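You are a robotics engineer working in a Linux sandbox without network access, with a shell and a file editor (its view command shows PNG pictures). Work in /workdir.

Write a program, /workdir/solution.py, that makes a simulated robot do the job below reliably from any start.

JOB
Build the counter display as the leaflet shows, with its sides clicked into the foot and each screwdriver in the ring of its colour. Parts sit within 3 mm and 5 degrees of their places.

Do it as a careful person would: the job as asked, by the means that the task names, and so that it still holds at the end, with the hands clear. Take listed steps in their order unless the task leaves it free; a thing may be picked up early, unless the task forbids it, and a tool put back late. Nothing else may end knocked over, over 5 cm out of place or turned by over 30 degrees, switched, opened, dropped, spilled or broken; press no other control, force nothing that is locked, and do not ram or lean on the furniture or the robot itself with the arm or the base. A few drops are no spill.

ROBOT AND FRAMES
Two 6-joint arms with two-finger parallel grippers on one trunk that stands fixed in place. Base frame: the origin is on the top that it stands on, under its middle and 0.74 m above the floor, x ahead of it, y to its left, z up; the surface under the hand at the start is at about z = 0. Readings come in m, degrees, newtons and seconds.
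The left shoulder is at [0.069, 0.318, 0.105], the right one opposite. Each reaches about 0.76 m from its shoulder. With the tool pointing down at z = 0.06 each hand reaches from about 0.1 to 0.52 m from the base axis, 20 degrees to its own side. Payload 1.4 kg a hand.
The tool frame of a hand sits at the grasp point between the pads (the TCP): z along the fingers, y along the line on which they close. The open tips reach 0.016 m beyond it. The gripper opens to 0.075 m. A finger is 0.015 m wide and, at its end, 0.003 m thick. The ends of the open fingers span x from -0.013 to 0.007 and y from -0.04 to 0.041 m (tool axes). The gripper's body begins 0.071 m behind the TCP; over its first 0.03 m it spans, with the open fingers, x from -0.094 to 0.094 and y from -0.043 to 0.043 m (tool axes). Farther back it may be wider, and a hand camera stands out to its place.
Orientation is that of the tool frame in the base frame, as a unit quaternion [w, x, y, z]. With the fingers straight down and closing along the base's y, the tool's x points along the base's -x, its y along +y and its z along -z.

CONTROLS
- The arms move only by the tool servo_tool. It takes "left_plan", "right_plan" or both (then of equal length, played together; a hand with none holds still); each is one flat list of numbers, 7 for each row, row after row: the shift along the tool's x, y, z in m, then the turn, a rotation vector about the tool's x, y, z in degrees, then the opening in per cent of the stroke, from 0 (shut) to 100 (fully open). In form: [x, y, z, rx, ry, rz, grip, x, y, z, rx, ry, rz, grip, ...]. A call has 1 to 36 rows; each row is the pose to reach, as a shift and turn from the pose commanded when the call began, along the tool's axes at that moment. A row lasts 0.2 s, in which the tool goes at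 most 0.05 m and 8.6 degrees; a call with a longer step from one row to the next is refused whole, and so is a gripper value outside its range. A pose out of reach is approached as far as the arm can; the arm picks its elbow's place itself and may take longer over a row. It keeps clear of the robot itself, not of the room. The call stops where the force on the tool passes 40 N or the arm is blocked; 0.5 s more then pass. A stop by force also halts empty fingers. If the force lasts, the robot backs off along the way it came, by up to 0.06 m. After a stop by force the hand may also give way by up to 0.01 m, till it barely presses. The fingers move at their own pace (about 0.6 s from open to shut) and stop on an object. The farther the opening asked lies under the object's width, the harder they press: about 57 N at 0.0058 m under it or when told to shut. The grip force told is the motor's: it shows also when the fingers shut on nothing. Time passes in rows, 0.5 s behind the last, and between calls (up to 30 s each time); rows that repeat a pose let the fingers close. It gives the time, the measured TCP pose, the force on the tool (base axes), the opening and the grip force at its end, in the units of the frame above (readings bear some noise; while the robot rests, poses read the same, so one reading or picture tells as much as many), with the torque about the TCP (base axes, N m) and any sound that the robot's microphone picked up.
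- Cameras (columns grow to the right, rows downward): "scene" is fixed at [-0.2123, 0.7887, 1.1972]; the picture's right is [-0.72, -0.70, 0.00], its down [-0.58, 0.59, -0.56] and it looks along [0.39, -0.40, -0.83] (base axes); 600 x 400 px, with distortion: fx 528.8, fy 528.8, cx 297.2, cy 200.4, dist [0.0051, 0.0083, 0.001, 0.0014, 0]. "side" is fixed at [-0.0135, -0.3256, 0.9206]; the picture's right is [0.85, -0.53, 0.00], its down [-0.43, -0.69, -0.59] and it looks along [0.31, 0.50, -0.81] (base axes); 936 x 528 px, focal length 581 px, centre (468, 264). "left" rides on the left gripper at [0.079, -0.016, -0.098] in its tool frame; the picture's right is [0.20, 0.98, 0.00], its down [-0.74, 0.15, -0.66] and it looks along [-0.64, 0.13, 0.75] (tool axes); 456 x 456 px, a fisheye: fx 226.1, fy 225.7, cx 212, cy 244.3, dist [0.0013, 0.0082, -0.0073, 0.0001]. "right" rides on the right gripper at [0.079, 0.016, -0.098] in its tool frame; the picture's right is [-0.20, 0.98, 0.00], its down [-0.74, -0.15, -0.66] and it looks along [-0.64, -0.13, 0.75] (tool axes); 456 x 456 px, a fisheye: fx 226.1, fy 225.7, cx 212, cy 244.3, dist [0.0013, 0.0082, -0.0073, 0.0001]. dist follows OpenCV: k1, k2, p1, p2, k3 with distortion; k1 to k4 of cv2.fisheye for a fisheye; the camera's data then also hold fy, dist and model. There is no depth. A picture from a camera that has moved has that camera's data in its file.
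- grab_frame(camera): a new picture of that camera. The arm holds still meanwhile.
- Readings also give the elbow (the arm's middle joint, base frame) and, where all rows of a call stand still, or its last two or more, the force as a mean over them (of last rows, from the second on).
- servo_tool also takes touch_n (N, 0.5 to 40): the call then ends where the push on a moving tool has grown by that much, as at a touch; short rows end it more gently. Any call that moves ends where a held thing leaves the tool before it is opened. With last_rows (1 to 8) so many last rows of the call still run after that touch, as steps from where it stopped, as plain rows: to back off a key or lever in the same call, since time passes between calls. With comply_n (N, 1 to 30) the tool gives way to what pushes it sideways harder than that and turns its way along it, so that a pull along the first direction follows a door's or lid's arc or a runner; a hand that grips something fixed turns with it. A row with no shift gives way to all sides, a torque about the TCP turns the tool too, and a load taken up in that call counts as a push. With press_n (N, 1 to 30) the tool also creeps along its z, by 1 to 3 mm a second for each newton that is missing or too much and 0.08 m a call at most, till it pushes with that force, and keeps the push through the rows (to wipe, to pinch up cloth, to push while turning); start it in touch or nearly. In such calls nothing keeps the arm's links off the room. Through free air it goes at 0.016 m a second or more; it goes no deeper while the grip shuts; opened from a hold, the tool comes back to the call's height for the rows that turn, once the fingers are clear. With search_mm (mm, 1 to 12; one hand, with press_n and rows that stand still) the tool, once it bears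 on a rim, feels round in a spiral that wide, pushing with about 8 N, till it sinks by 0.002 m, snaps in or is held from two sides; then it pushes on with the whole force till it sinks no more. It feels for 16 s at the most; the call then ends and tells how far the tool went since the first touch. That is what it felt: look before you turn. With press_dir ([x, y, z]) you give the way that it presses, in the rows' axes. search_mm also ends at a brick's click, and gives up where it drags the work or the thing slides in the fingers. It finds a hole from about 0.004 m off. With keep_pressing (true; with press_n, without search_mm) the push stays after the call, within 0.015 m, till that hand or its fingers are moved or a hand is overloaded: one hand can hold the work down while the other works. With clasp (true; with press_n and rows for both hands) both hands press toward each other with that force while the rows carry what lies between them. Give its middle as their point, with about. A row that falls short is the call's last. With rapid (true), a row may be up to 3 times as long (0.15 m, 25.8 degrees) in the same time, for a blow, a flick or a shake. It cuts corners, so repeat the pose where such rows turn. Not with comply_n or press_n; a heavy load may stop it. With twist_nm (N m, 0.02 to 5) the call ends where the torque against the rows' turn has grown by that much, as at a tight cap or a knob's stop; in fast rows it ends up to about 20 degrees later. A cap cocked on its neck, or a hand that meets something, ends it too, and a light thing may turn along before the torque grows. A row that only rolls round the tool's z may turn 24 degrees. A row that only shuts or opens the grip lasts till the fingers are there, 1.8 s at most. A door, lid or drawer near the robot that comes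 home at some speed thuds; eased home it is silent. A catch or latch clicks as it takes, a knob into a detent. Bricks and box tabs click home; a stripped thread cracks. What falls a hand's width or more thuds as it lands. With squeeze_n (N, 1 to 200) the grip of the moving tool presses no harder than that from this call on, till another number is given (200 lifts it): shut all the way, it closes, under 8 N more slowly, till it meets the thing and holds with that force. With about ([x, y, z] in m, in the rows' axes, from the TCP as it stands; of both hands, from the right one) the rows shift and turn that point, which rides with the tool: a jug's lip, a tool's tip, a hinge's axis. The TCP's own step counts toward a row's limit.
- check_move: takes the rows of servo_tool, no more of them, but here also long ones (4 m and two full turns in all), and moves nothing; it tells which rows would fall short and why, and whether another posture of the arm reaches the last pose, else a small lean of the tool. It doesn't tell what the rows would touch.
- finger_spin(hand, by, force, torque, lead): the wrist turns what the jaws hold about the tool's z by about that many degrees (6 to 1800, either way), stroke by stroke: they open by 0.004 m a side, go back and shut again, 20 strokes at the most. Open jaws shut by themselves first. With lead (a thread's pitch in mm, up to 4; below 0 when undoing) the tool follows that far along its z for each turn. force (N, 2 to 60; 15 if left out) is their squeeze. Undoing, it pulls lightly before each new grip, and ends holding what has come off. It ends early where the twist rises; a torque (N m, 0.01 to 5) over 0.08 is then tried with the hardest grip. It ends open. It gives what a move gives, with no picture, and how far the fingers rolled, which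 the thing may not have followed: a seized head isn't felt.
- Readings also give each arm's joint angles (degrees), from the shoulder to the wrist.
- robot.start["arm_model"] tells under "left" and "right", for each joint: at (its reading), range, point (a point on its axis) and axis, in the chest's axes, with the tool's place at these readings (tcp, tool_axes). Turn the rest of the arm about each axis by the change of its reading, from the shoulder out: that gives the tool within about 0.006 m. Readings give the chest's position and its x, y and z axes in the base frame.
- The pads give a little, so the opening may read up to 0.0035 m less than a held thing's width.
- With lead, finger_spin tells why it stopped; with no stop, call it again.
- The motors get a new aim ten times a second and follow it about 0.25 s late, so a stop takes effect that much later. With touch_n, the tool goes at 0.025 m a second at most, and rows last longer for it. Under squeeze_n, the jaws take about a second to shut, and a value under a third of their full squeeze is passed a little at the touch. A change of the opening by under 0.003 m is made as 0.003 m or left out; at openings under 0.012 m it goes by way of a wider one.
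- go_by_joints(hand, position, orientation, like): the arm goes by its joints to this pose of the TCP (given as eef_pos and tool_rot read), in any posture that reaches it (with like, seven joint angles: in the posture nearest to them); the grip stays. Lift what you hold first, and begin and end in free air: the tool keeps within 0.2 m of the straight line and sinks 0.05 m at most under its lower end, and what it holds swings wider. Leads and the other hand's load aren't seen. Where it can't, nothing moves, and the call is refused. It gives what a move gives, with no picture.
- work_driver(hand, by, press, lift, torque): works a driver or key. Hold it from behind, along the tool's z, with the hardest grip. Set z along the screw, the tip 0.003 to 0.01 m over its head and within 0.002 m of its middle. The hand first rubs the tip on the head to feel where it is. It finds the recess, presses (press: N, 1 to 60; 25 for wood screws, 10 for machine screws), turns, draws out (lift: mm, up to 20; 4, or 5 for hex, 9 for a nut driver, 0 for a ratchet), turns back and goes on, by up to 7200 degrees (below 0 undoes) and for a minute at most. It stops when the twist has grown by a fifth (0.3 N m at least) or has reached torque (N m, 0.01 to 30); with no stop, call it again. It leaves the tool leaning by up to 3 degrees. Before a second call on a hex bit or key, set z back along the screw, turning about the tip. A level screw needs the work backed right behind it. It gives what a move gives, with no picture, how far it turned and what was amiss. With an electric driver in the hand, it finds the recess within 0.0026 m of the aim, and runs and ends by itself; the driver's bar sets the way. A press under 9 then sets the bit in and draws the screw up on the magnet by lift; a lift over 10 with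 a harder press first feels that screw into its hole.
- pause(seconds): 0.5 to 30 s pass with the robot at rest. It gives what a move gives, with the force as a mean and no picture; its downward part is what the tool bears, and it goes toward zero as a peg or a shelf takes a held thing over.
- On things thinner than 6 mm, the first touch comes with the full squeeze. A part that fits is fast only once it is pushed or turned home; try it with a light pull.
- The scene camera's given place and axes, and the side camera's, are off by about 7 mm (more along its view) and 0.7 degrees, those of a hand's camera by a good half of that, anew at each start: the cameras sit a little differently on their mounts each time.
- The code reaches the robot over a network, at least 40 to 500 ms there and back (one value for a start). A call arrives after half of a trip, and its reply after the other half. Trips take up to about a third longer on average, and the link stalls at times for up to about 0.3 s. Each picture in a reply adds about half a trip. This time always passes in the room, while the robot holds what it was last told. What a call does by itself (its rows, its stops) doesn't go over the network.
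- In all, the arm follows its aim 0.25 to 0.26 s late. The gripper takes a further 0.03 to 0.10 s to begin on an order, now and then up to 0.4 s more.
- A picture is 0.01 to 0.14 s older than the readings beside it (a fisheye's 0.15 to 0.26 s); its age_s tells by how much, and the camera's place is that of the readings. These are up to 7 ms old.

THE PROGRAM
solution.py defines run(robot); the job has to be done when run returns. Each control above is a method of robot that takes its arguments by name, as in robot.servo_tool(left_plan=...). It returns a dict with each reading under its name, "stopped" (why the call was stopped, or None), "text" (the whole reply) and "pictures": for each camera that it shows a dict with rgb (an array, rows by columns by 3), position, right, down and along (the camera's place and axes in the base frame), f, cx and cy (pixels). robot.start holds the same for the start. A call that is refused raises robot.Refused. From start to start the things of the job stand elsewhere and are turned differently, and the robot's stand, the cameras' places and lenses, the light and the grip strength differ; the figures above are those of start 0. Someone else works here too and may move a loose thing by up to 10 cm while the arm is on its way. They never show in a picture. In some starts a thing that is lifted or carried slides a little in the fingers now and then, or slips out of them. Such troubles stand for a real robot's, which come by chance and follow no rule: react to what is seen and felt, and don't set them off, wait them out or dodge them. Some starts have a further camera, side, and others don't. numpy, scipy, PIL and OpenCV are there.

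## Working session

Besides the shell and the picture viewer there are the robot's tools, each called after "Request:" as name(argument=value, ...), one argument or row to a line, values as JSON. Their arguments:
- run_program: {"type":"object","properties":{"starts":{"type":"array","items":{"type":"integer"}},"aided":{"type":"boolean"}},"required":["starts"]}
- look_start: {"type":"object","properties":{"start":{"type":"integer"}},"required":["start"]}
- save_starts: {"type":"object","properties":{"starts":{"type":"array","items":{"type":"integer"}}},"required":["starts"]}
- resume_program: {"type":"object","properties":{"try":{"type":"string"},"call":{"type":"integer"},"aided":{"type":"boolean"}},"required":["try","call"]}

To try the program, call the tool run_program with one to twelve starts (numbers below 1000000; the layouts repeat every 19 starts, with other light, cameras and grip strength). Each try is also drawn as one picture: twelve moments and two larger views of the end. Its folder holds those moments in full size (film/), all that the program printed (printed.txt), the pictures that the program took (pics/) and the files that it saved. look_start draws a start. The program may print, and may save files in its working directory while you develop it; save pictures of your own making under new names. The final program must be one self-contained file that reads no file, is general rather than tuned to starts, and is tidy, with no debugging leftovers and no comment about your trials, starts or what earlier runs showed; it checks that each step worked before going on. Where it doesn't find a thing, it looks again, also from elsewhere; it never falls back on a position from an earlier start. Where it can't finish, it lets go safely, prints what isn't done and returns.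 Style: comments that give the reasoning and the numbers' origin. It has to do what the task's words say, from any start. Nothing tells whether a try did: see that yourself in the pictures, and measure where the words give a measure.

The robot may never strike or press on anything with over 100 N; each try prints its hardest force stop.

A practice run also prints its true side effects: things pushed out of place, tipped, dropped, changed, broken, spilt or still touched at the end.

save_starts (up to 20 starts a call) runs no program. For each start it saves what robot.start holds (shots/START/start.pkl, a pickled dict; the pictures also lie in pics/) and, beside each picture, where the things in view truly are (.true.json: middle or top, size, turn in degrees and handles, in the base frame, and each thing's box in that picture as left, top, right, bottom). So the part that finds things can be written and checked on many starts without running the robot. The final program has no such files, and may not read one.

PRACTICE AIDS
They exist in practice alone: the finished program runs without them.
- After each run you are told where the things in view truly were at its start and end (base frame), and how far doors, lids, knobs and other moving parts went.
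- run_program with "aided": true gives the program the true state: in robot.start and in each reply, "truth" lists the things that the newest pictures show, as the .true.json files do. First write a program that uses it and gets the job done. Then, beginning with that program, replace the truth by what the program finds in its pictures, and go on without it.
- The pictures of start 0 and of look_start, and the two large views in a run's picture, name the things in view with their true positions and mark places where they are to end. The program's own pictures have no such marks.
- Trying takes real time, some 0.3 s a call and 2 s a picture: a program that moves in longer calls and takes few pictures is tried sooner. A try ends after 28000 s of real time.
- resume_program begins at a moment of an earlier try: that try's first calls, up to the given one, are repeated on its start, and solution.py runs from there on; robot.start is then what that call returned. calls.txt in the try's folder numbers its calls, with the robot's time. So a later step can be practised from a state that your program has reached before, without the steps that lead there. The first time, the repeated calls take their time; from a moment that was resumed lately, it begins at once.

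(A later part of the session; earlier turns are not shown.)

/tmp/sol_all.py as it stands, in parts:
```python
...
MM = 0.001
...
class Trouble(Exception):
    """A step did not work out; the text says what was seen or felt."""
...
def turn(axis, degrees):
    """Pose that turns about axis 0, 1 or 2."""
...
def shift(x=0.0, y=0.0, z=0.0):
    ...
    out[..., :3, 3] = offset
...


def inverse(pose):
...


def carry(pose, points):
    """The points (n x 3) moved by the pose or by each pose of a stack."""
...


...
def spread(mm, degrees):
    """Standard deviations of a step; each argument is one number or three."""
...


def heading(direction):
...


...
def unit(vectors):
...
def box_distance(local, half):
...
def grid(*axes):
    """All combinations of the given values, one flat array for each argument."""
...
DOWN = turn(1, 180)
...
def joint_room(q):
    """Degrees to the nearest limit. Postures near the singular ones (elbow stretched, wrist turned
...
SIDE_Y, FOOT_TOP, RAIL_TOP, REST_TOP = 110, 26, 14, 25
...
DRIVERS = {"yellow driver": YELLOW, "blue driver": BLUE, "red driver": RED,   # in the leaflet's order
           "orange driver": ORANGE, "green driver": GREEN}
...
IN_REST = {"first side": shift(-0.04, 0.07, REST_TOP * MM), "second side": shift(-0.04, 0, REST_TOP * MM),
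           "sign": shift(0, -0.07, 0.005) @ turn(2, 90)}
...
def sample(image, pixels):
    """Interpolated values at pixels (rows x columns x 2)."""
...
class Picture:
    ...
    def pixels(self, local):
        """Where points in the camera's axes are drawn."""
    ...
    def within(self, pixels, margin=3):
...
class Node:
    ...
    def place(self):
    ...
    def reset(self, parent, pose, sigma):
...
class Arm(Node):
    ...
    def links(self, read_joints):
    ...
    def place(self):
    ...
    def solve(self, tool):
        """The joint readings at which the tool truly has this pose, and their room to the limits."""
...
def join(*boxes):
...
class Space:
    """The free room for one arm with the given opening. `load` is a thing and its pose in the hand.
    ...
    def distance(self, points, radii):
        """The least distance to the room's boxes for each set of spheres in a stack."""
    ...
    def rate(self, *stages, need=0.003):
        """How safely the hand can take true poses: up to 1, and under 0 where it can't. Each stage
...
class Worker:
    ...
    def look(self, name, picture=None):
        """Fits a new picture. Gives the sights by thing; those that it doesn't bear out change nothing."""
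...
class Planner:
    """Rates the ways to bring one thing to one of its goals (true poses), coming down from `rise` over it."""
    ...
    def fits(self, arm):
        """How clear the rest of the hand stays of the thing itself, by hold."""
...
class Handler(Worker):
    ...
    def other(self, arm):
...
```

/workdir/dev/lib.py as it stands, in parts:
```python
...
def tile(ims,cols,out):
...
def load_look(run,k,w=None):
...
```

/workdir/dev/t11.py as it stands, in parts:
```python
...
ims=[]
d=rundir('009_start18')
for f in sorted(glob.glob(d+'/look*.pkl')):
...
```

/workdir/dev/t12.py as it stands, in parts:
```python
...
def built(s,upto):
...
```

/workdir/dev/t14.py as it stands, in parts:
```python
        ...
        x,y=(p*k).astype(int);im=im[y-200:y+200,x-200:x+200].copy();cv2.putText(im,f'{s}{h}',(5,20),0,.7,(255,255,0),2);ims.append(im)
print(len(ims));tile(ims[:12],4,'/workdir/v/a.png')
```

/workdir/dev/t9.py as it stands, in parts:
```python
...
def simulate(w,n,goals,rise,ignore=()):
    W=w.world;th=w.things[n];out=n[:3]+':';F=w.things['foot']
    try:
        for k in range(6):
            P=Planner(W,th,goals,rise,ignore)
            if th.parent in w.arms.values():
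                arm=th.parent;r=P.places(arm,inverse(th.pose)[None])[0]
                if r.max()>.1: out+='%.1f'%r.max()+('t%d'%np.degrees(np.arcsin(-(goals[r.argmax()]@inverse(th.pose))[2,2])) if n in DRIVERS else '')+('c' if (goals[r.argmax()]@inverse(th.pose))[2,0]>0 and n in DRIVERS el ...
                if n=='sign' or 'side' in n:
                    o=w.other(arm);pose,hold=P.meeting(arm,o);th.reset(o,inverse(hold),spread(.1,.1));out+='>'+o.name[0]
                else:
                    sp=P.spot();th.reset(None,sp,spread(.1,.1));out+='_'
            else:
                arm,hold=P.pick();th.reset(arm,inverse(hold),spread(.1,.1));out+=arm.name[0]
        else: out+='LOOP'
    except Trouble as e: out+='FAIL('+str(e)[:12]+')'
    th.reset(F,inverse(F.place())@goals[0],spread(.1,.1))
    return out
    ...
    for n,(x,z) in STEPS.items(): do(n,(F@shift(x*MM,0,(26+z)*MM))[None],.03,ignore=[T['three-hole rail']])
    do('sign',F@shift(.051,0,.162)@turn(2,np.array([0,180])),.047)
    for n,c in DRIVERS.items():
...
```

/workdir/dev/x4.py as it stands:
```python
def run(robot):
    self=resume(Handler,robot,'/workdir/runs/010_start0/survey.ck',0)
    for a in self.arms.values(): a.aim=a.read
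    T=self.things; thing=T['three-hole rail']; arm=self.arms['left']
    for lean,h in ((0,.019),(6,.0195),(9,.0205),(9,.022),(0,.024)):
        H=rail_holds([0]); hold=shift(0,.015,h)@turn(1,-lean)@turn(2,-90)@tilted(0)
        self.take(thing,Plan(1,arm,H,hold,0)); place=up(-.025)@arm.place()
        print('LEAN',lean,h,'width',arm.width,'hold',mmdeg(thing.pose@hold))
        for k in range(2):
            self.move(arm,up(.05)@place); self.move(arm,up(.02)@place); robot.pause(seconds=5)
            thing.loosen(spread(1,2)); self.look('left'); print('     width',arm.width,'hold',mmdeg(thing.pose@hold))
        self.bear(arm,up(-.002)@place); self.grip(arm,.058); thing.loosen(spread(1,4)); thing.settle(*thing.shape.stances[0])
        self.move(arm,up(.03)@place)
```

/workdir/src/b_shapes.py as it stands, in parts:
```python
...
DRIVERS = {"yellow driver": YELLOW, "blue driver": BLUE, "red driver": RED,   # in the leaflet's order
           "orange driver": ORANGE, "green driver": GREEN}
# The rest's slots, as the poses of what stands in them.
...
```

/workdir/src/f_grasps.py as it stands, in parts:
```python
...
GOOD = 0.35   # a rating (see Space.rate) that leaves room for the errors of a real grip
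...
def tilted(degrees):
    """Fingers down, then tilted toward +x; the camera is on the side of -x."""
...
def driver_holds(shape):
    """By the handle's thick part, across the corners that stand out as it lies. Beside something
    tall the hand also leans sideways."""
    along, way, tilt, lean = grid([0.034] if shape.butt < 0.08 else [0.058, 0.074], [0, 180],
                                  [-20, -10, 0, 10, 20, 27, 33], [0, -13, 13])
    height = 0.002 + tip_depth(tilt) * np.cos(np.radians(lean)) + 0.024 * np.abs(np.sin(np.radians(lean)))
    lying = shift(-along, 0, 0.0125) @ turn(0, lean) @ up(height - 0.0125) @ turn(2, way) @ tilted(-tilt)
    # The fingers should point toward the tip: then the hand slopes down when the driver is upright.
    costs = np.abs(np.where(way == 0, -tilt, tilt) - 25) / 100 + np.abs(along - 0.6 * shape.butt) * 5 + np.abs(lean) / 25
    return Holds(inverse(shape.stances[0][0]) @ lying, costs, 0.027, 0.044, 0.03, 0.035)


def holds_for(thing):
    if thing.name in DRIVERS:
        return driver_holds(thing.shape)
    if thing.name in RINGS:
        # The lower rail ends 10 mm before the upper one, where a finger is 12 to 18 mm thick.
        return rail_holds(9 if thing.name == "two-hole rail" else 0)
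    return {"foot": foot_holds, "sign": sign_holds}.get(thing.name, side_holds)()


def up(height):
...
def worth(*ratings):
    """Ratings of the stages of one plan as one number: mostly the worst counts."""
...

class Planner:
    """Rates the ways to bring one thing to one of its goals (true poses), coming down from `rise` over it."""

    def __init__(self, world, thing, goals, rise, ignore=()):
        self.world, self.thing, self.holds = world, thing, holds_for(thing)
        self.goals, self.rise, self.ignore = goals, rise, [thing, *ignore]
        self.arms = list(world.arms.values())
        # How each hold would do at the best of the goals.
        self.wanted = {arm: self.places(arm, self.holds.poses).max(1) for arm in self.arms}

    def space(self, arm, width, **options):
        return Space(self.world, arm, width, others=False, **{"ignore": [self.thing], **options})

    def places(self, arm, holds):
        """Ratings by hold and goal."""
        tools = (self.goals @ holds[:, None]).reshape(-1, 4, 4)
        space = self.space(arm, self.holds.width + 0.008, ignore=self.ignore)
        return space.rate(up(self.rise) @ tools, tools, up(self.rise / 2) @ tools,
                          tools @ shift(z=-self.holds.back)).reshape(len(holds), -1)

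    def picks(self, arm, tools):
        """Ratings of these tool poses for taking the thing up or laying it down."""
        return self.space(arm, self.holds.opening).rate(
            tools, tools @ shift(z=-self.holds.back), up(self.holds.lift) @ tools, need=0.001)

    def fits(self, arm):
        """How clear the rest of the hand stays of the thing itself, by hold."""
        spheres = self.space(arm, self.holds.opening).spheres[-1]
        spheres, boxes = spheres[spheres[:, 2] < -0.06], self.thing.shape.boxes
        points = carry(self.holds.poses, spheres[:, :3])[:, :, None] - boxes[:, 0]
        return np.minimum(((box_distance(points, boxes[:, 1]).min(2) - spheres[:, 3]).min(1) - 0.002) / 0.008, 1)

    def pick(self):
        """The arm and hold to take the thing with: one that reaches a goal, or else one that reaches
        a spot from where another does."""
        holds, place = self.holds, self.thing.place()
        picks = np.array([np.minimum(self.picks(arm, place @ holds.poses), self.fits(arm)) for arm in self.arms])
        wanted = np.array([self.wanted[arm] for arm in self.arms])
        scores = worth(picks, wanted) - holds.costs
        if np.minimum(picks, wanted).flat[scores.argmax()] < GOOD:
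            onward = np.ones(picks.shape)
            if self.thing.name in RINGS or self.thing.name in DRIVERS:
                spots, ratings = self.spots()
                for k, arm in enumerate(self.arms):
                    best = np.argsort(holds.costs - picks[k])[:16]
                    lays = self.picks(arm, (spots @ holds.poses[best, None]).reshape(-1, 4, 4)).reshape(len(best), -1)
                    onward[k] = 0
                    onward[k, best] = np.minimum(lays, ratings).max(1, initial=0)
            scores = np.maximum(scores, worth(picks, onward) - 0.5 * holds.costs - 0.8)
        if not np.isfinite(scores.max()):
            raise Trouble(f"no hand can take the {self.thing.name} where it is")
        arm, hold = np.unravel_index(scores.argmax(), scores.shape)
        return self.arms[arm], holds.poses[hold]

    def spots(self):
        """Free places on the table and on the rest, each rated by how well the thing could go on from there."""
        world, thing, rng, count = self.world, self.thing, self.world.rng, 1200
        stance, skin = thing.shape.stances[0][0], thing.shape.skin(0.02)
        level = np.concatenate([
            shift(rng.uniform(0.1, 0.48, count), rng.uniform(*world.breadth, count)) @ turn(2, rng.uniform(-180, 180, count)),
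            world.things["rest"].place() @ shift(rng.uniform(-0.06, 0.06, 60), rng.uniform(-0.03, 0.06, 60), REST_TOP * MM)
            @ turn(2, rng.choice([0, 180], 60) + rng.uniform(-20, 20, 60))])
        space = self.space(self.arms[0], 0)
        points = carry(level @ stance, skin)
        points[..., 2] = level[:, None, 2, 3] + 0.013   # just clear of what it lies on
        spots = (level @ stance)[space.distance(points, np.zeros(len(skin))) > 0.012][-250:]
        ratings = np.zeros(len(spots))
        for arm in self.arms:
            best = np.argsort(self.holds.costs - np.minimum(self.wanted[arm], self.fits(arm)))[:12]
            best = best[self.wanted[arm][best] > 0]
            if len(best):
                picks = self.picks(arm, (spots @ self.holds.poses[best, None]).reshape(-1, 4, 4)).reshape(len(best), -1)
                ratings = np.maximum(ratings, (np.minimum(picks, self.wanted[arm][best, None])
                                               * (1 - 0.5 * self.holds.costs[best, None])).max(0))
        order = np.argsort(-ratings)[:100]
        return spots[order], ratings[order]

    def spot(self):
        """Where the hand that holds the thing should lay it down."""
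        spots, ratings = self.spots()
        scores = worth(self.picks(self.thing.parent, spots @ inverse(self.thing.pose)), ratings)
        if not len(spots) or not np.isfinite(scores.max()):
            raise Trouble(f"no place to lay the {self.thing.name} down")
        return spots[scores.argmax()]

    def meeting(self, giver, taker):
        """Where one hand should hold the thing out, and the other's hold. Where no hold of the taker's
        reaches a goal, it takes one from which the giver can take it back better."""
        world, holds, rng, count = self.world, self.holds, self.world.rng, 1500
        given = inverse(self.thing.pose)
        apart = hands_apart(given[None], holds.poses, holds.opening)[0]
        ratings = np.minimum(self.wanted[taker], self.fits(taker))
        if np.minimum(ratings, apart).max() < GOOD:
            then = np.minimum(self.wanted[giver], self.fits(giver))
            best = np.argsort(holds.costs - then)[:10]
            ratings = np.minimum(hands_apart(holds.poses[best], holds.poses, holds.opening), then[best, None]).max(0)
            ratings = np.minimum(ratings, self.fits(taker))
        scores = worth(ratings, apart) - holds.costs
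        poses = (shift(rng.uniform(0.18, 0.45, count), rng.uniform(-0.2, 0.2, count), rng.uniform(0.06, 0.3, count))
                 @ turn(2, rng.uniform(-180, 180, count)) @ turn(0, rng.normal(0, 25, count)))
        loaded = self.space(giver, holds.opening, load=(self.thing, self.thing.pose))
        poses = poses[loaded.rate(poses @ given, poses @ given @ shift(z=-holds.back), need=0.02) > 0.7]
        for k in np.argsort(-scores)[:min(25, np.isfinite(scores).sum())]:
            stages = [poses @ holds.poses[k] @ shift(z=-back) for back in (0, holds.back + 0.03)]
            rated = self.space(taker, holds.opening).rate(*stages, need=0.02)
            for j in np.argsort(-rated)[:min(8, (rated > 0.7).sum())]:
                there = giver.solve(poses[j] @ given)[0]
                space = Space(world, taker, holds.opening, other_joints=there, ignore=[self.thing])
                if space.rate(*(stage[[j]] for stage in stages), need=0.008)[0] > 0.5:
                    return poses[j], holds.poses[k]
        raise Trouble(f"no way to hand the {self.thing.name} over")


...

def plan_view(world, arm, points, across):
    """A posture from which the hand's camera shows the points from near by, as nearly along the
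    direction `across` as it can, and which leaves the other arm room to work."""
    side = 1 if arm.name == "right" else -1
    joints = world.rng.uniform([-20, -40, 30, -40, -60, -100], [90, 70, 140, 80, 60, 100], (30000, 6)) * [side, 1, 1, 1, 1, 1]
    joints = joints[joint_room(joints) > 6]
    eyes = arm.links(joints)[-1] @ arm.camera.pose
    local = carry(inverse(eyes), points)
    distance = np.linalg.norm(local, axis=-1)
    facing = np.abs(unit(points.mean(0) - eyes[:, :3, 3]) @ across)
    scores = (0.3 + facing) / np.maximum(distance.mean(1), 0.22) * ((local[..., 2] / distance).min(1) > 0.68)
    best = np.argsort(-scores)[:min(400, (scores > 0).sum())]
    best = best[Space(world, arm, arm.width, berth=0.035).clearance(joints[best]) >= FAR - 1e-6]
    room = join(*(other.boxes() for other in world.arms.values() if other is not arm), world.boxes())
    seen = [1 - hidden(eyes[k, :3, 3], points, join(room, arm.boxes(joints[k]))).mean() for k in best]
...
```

```bash
cd /workdir; python3 - <<'E'
p='src/f_grasps.py';s=open(p).read()
s=s.replace("""@ turn(2, way) @ tilted(-tilt)
    # The fingers should point toward the tip: then the hand slopes down when the driver is upright.
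    costs = np.abs(np.where(way == 0, -tilt, tilt) - 25) / 100 +""","""@ turn(1, -tilt) @ turn(2, way) @ DOWN
    # The fingers should point toward the tip: then the hand slopes down when the driver is upright.
    costs = np.abs(tilt - 23) / 100 +""")
a=s.index('class Planner');b=s.index('def plan_view')
s=s[:a]+'''class Planner:
    """Rates the ways to bring one thing to one of its goals (true poses), coming down from `rise`
    over it. Where no hold serves from end to end, a panel changes hands, and a rail or a driver is
    laid down on the way and taken anew."""

    def __init__(self, world, thing, goals, rise, ignore=()):
        self.world, self.thing, self.holds = world, thing, holds_for(thing)
        self.goals, self.rise, self.ignore = goals, rise, [thing, *ignore]
        self.arms = list(world.arms.values())
        self.fits = self.clear_of_itself()
        # By arm and hold: how it would do at the best of the goals.
        self.wanted = np.array([np.minimum(self.places(arm, self.holds.poses).max(1), self.fits) for arm in self.arms])

    def space(self, arm, width, **options):
        return Space(self.world, arm, width, others=False, **{"ignore": [self.thing], **options})

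    def places(self, arm, holds):
        """Ratings by hold and goal."""
        tools = (self.goals @ holds[:, None]).reshape(-1, 4, 4)
        space = self.space(arm, self.holds.width + 0.008, ignore=self.ignore)
        return space.rate(up(self.rise) @ tools, tools, up(self.rise / 2) @ tools,
                          tools @ shift(z=-self.holds.back)).reshape(len(holds), -1)

    def picks(self, arm, places, holds):
        """Ratings for taking the thing up or laying it down, by hold and place."""
        tools = (places @ holds[:, None]).reshape(-1, 4, 4)
        return self.space(arm, self.holds.opening).rate(
            tools, tools @ shift(z=-self.holds.back), up(self.holds.lift) @ tools, need=0.001).reshape(len(holds), -1)

    def clear_of_itself(self):
        """Ratings of the room between the hand's body and the thing, by hold."""
        spheres = self.space(self.arms[0], self.holds.opening).spheres[-1]
        spheres, boxes = spheres[spheres[:, 2] < -0.07], self.thing.shape.boxes
        points = carry(self.holds.poses, spheres[:, :3])[:, :, None] - boxes[:, 0]
        return np.minimum(((box_distance(points, boxes[:, 1]).min(2) - spheres[:, 3]).min(1) - 0.002) / 0.008, 1)

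    def pick(self):
        """The arm and hold to take the thing with."""
        holds = self.holds
        picks = np.array([np.minimum(self.picks(arm, self.thing.place(), holds.poses)[:, 0], self.fits) for arm in self.arms])
        scores = worth(picks, self.wanted) - holds.costs
        if np.minimum(picks, self.wanted).flat[scores.argmax()] < GOOD:
            onward = self.relayed() if self.thing.name in IN_REST else self.set_aside(picks)
            scores = np.maximum(scores, worth(picks, onward) - holds.costs - 0.6)
        if not np.isfinite(scores.max()):
            raise Trouble(f"no hand can take the {self.thing.name} where it is")
        arm, hold = np.unravel_index(scores.argmax(), scores.shape)
        return self.arms[arm], holds.poses[hold]

    def set_aside(self, picks):
        """Ratings by arm and hold for laying the thing on a better spot."""
        spots, ratings = self.spots()
        onward = np.zeros(picks.shape)
        for k, arm in enumerate(self.arms):
            best = np.argsort(self.holds.costs - 2 * picks[k])[:20]
            onward[k, best] = np.minimum(self.picks(arm, spots, self.holds.poses[best]), ratings).max(1, initial=0)
        return onward

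    def spots(self):
        """Free places on the table and on the rest, each rated by how well the thing could go on from there."""
        world, thing, holds, rng, count = self.world, self.thing, self.holds, self.world.rng, 1200
        stance, skin = thing.shape.stances[0][0], thing.shape.skin(0.02)
        level = np.concatenate([
            shift(rng.uniform(0.1, 0.48, count), rng.uniform(*world.breadth, count)) @ turn(2, rng.uniform(-180, 180, count)),
            world.things["rest"].place() @ shift(rng.uniform(-0.06, 0.06, 60), rng.uniform(-0.03, 0.06, 60), REST_TOP * MM)
            @ turn(2, rng.choice([0, 180], 60) + rng.uniform(-20, 20, 60))])
        points = carry(level @ stance, skin)
        points[..., 2] = level[:, None, 2, 3] + 0.013   # just clear of what it lies on
        spots = (level @ stance)[self.space(self.arms[0], 0).distance(points, np.zeros(len(skin))) > 0.012][-250:]
        ratings = np.zeros(len(spots))
        for arm, wanted in zip(self.arms, self.wanted):
            best = np.argsort(holds.costs - wanted)[:12]
            picks = np.minimum(self.picks(arm, spots, holds.poses[best]), wanted[best, None])
            ratings = np.maximum(ratings, (picks * (1 - 0.5 * holds.costs[best, None])).max(0))
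        order = np.argsort(-ratings)[:100]
        return spots[order], ratings[order]

    def spot(self):
        """Where the hand that holds the thing should lay it down."""
        spots, ratings = self.spots()
        scores = worth(self.picks(self.thing.parent, spots, inverse(self.thing.pose)[None])[0], ratings)
        if not len(spots) or not np.isfinite(scores.max()):
            raise Trouble(f"no place to lay the {self.thing.name} down")
        return spots[scores.argmax()]

    def relayed(self):
        """Ratings by arm and hold for bringing the thing to a goal through one or two changes of hand."""
        holds = self.holds
        apart = np.minimum(hands_apart(holds.poses, holds.poses), self.fits) * (1 - 0.5 * holds.costs)
        once = np.minimum(apart, self.wanted[::-1, None]).max(2)
        return np.maximum(once, 0.6 * np.minimum(apart, once[::-1, None]).max(2))

    def meeting(self, giver, taker):
        """The posture in which one hand should hold the thing out, and the other's hold."""
        world, holds, k = self.world, self.holds, self.arms.index(taker)
        given = inverse(self.thing.pose)
        onward = np.maximum(self.wanted[k], 0.6 * self.relayed()[k])
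        scores = worth(onward, self.fits, hands_apart(given[None], holds.poses)[0]) - holds.costs
        postures = inward_postures(giver, 40000)
        poses = giver.links(postures)[-1] @ self.thing.pose
        middles = carry(poses, self.thing.shape.boxes[:, 0].mean(0))
        keep = np.flatnonzero((np.abs(middles - [0.32, 0, 0.28]) < [0.12, 0.18, 0.12]).all(1))[:1500]
        stages = [poses[keep] @ given @ shift(z=-back) for back in (0, holds.back)]
        keep = keep[self.space(giver, holds.opening, load=(self.thing, self.thing.pose)).rate(*stages, need=0.02) > 0.8]
        for hold in holds.poses[np.argsort(-scores)[:min(30, np.isfinite(scores).sum())]]:
            stages = [poses[keep] @ hold @ shift(z=-back) for back in (0, holds.back + 0.02)]
            rated = self.space(taker, holds.opening).rate(*stages, need=0.02)
            for j in np.argsort(-rated)[:min(6, (rated > 0.8).sum())]:
                space = Space(world, taker, holds.opening, other_joints=postures[keep[j]], ignore=[self.thing])
                if space.rate(*(stage[[j]] for stage in stages), need=0.008)[0] > 0.5:
                    return postures[keep[j]], hold
        raise Trouble(f"no way to hand the {self.thing.name} over")


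def hands_apart(first, second):
    """Ratings of the room between two hands on one panel, for each pair of holds."""
    x, z, radii = np.array([(-2, 4, 15), (-15, -22, 24), (-30, -48, 36), (-72, -72, 28), (-15, -80, 26),
                            (-44, -120, 33), (-44, -166, 38), (30, -126, 15), (79, -105, 30)]).T * MM
    centres = np.c_[x, 0 * x, z]
    points = carry(second, centres).astype(np.float32)
    gaps = [(np.linalg.norm(points[:, :, None] - own, axis=-1) - radii - radii[:, None]).min((1, 2))
            for own in carry(first, centres).astype(np.float32)]
    return np.minimum((np.array(gaps) - 0.015) / 0.025, 1)


def inward_postures(arm, count):
    """Random postures, clear of the joints' limits, that reach toward the other arm's side."""
    joints = arm.world.rng.uniform([-20, -40, 30, -40, -60, -100], [90, 70, 140, 80, 60, 100], (count, 6))
    joints[:, 0] *= 1 if arm.name == "right" else -1
    return joints[joint_room(joints) > 6]


'''+s[b:]
s=s.replace('''    side = 1 if arm.name == "right" else -1
    joints = world.rng.uniform([-20, -40, 30, -40, -60, -100], [90, 70, 140, 80, 60, 100], (30000, 6)) * [side, 1, 1, 1, 1, 1]
    joints = joints[joint_room(joints) > 6]
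''','''    joints = inward_postures(arm, 30000)
''')
open(p,'w').write(s)
p='dev/t9.py';s=open(p).read()
s=s.replace("pose,hold=P.meeting(arm,o);","q,hold=P.meeting(arm,o);").replace("np.array([0,180])),.047","np.array([0,180])),.043")
s=s.replace("arm,hold=P.pick();th.reset(arm,inverse(hold),spread(.1,.1));out+=arm.name[0]","arm,hold=P.pick();th.reset(arm,inverse(hold),spread(.1,.1));out+=arm.name[0]+('~' if n in DRIVERS and abs(hold[0,1])>.1 else '')")
open(p,'w').write(s)
E
cd dev; (python3 t9.py 0 1 2 3 4 5 6 7 8 > /tmp/a.txt &  python3 t9.py 9 10 11 12 13 14 15 16 17 18 > /tmp/b.txt; wait); cat /tmp/a.txt /tmp/b.txt
```

```text
0 [0.33 0.16] fir:l1.0 sec:r1.0 thr:l1.0 two:l_l1.0 sig:r>l>r>l>r>lLOOP yel:l0.9t27c blu:l0.7t33c red:l0.8t27c ora:l1.0t19 gre:l1.0t26 13.5s
1 [0.33 0.37] fir:l1.0 sec:l1.0 thr:l1.0 two:l1.0 sig:l>r1.0 yel:l~0.7t27c blu:l0.6t20c red:l0.7t27c ora:l_l1.0t27c gre:l1.0t19 6.2s
2 [0.3  0.33] fir:l1.0 sec:l1.0 thr:l0.8 two:l1.0 sig:l>r1.0 yel:l0.8t27c blu:l0.4t27c red:l0.8t27c ora:l_l0.9t32 gre:l_l1.0t26 8.5s
3 [0.35 0.16] fir:l1.0 sec:r1.0 thr:l1.0 two:l0.9 sig:r1.0 yel:l0.4t33c blu:l0.8t33c red:l0.7t27c ora:l1.0t19 gre:l1.0t19 4.2s
4 [0.34 0.36] fir:l1.0 sec:l1.0 thr:l0.9 two:l1.0 sig:l>r1.0 yel:l0.9t27c blu:l0.6t27c red:l0.9t27c ora:l_l1.0t26 gre:l0.3t9 9.0s
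5 [0.34 0.18] fir:l1.0 sec:r1.0 thr:l1.0 two:l1.0 sig:r1.0 yel:l~0.9t27c blu:l0.7t27c red:l~1.0t27c ora:l1.0t19 gre:l1.0t26 4.8s
6 [0.36 0.34] fir:l1.0 sec:l1.0 thr:l_l0.8 two:l1.0 sig:l>r1.0 yel:l0.6t33c blu:l~1.0t27c red:l0.7t33c ora:l~0.4t9 gre:l1.0t19 7.3s
7 [ 0.31 -0.06] fir:r1.0 sec:r1.0 thr:l1.0 two:r1.0 sig:r>l1.0 yel:r~1.0t27c blu:l0.7t27c red:l~1.0t27c ora:l0.8t9 gre:l1.0t19 7.5s
8 [0.32 0.36] fir:l1.0 sec:l1.0 thr:l0.8 two:l1.0 sig:l>r1.0 yel:l0.6t20c blu:l0.8t27c red:l0.7t27c ora:l_l1.0t32 gre:l_l1.0t26 9.8s
9 [ 0.31 -0.05] fir:r1.0 sec:r1.0 thr:l1.0 two:r1.0 sig:r>l1.0 yel:r1.0t19 blu:l0.6t20c red:l1.0t27c ora:FAIL(no hand can ) gre:l1.0t19 8.3s
10 [0.29 0.17] fir:l1.0 sec:r1.0 thr:l0.4 two:l1.0 sig:r0.5 yel:l0.6t20c blu:l0.6t20c red:l~0.8t27c ora:l0.3t9 gre:l1.0t26 5.2s
11 [ 0.32 -0.05] fir:r1.0 sec:r1.0 thr:l1.0 two:r0.8 sig:r>l1.0 yel:r1.0t26 blu:l0.8t27c red:l1.0t27c ora:l1.0t19 gre:l1.0t26 6.1s
12 [0.34 0.27] fir:l1.0 sec:l1.0 thr:l1.0 two:l1.0 sig:l>r1.0 yel:l~1.0t27c blu:l0.6t27c red:l~0.8t27c ora:l0.9t19 gre:l0.9t26 5.9s
13 [0.33 0.25] fir:l1.0 sec:l1.0 thr:l0.9 two:r1.0 sig:l>r1.0 yel:l~1.0t27c blu:l0.4t20c red:l0.9t27c ora:l_l1.0t26 gre:l0.9t26 9.2s
14 [0.35 0.12] fir:l1.0 sec:r1.0 thr:l1.0 two:l1.0 sig:r>l>r1.0 yel:l0.9t27c blu:l0.6t20c red:l0.9t27c ora:l1.0t9 gre:l1.0t19 8.3s
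15 [0.33 0.26] fir:l1.0 sec:l1.0 thr:l0.6 two:l1.0 sig:l>r1.0 yel:l1.0t27c blu:l0.9t27c red:l0.6t20c ora:l_l1.0t26 gre:l0.7t19 8.0s
16 [0.35 0.34] fir:l1.0 sec:l1.0 thr:l1.0 two:l1.0 sig:l>r1.0 yel:l0.9t27c blu:l0.6t20c red:l0.6t20c ora:l_l1.0t26 gre:l0.4t9 10.4s
17 [0.35 0.09] fir:l1.0 sec:r1.0 thr:l1.0 two:r_l1.0 sig:r>l>r1.0 yel:l~0.8t27c blu:l0.6t27c red:l~1.0t27c ora:l1.0t19 gre:l1.0t19 10.7s
18 [ 0.34 -0.04] fir:r1.0 sec:r1.0 thr:l1.0 two:l_r1.0 sig:r>l1.0 yel:r0.8t33c blu:l0.9t27c red:l~1.0t27c ora:l~_l1.0t19 gre:l0.8t27c 12.7s
```

```bash
cd /workdir/dev; cat > t17.py <<'E'
from t12 import *
def desc(h): return '(y%d z%d tilt%d cam%s)'%(h[1,3]*1e3,h[2,3]*1e3,np.degrees(np.arctan2(h[1,2],-h[2,2])),'+' if h[1,2]*h[2,0]-h[2,2]*h[1,0]>0 else '-')
w=built(0,0);T=w.things;F=T['foot'].place();th=T['sign']
P=Planner(w.world,th,F@shift(.051,0,.162)@turn(2,np.array([0,180])),.043)
for k in np.argsort(-P.wanted[1])[:20]: print(desc(P.holds.poses[k]),P.wanted[1][k].round(2),P.fits[k].round(2))
arm,hold=P.pick();th.reset(arm,inverse(hold),spread(.1,.1));print(arm.name,desc(hold))
for k in range(3):
    o=w.other(arm);q,hold=P.meeting(arm,o);th.reset(o,inverse(hold),spread(.1,.1));print(o.name,desc(hold),q,P.places(o,hold[None]));arm=o
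w=built(9,1);T=w.things;th=T['orange driver'];print(th.place()[:3,3],heading(-th.place()[:3,2]))
P=Planner(w.world,th,T['two-hole rail'].place()@shift(0,-.036,.014)@turn(2,np.arange(0,360,10)),.052)
c=lambda r:''.join('.' if v<=0 else str(min(9,int(v*10))) for v in r)
for a in P.arms:
    q,room=a.solve(th.place()@P.holds.poses);print(a.name,c(room/12),c(P.picks(a,th.place(),P.holds.poses)[:,0]),c(P.wanted[P.arms.index(a)]))
E
python3 t17.py
```

```text
(y-90 z58 tilt70 cam-) 1.0 1.0
(y-90 z78 tilt70 cam-) 1.0 1.0
(y90 z78 tilt-70 cam+) 1.0 1.0
(y90 z58 tilt-70 cam+) 1.0 1.0
(y-110 z58 tilt70 cam-) 0.93 1.0
(y110 z58 tilt-70 cam+) 0.93 1.0
(y110 z78 tilt-70 cam+) 0.93 1.0
(y-110 z78 tilt70 cam-) 0.93 1.0
(y-110 z98 tilt70 cam-) 0.55 1.0
(y110 z98 tilt-70 cam+) 0.55 1.0
(y-90 z98 tilt70 cam-) 0.5 1.0
(y90 z98 tilt-70 cam+) 0.5 1.0
(y-69 z98 tilt70 cam-) 0.37 1.0
(y70 z98 tilt-70 cam+) 0.37 1.0
(y90 z58 tilt-80 cam+) 0.22 1.0
(y-90 z58 tilt80 cam-) 0.22 1.0
(y-90 z78 tilt80 cam-) 0.22 1.0
(y90 z78 tilt-80 cam+) 0.22 1.0
(y-110 z58 tilt60 cam-) 0.22 1.0
(y110 z58 tilt-60 cam+) 0.22 1.0
right (y-9 z78 tilt-20 cam+)
left (y-90 z58 tilt80 cam-) [ 62.16 -15.2   88.1   62.16   1.02 -29.77] [[-9.18 -4.41]]
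right (y-9 z98 tilt-9 cam-) [-18.87 -33.46 136.59 -23.13  38.23  58.21] [[-3.32 -2.44]]
left (y-90 z58 tilt90 cam-) [  1.64 -13.5  119.97  30.64 -56.87  81.5 ] [[-9.97 -7.12]]
[0.16 0.19 0.01] -59.99999999999999
left 999999999998270.3..0...................... .......................................... ...........................799899999999999
right .....................6.9..6............... .......................................... ..................10..........989999999999
```

```bash
cd /workdir; python3 - <<'E'
p='src/f_grasps.py';s=open(p).read()
s=s.replace("[-20, -10, 0, 10, 20, 27, 33], [0, -13, 13]","[-33, -20, -10, 0, 10, 20, 27, 33], [0, -13, 13]")
s=s.replace('''    return np.minimum((np.array(gaps) - 0.015) / 0.025, 1)
''','''    # The wrists can't turn far enough for hands that point right at each other.
    facing = np.degrees(np.arccos(np.clip(first[:, :3, 2] @ second[:, :3, 2].T, -1, 1)))
    return np.minimum(np.minimum((np.array(gaps) - 0.015) / 0.025, (135 - facing) / 25), 1)
''')
open(p,'w').write(s)
E
cd dev; python3 t9.py 0 9 14 17 7 11
```

```text
0 [0.33 0.16] fir:l1.0 sec:r1.0 thr:l1.0 two:l_l1.0 sig:r>l>r1.0 yel:l0.9t27c blu:l0.7t33c red:l0.8t27c ora:l1.0t19 gre:l1.0t26 9.7s
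9 [ 0.31 -0.05] fir:r1.0 sec:r1.0 thr:l1.0 two:r1.0 sig:r>l1.0 yel:r1.0t19 blu:l0.6t20c red:l1.0t27c ora:r_l1.0t19 gre:l1.0t19 7.6s
14 [0.35 0.12] fir:l1.0 sec:r1.0 thr:l1.0 two:l1.0 sig:r>l>r1.0 yel:l0.9t27c blu:l0.6t20c red:l0.9t27c ora:l1.0t9 gre:l1.0t19 6.6s
17 [0.35 0.09] fir:l1.0 sec:r1.0 thr:l1.0 two:r_l1.0 sig:r>l>r1.0 yel:l~0.8t27c blu:l0.6t27c red:l~1.0t27c ora:l1.0t19 gre:l1.0t19 8.0s
7 [ 0.31 -0.06] fir:r1.0 sec:r1.0 thr:l1.0 two:r1.0 sig:r>l1.0 yel:r~1.0t27c blu:l0.7t27c red:l~1.0t27c ora:l0.8t9 gre:l1.0t19 7.1s
11 [ 0.32 -0.05] fir:r1.0 sec:r1.0 thr:l1.0 two:r0.8 sig:r>l1.0 yel:r1.0t26 blu:l0.8t27c red:l1.0t27c ora:l1.0t19 gre:l1.0t26 8.1s
```

```bash
cd /workdir/dev; cat > t18.py <<'E'
from lib import *
rows=[]
for run in ('010_start0','009_start18','008_start2','009_start11'):
    ims=[]
    for k in range(1,13):
        try: w,name,pic=load_look(run,k)
        except Exception as e: continue
        for n in w.world.nodes: vars(n).setdefault('lost',None)
        if w.things['foot'].pose is None: continue
        w.look(name,pic);eye=pic.camera.place()
        for flip in (0,180):
            F=w.things['foot'].place()@turn(2,flip)
            to=unit(carry(inverse(F),eye[:3,3])-[-.066,0,.013]);d=np.linalg.norm(carry(inverse(F),eye[:3,3]))
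            if to[0]>-.15: continue
            z,y=grid(np.arange(36,-10,-1.)*MM,np.arange(140,-140,-1.)*MM)
            px=pic.pixels(carry(inverse(eye)@F,np.c_[-.066+0*y,y,z])).reshape(46,280,2)
            if pic.within(px).mean()<.7: continue
            im=(255*(sample(pic.rgb,px)/255)**.7).astype('uint8')[...,::-1].copy()
            im=np.pad(im,((14,2),(0,4),(0,0)));cv2.putText(im,f'{run} {k} {name} cos{-to[0]:.2f} px{-to[0]*.026*pic.data["f"]/d:.0f}',(0,11),0,.38,(255,255,255));ims.append(im)
    rows+=ims
tile(rows,5,'/workdir/v/a.png')
E
python3 t18.py
```

```text
(no output)
```

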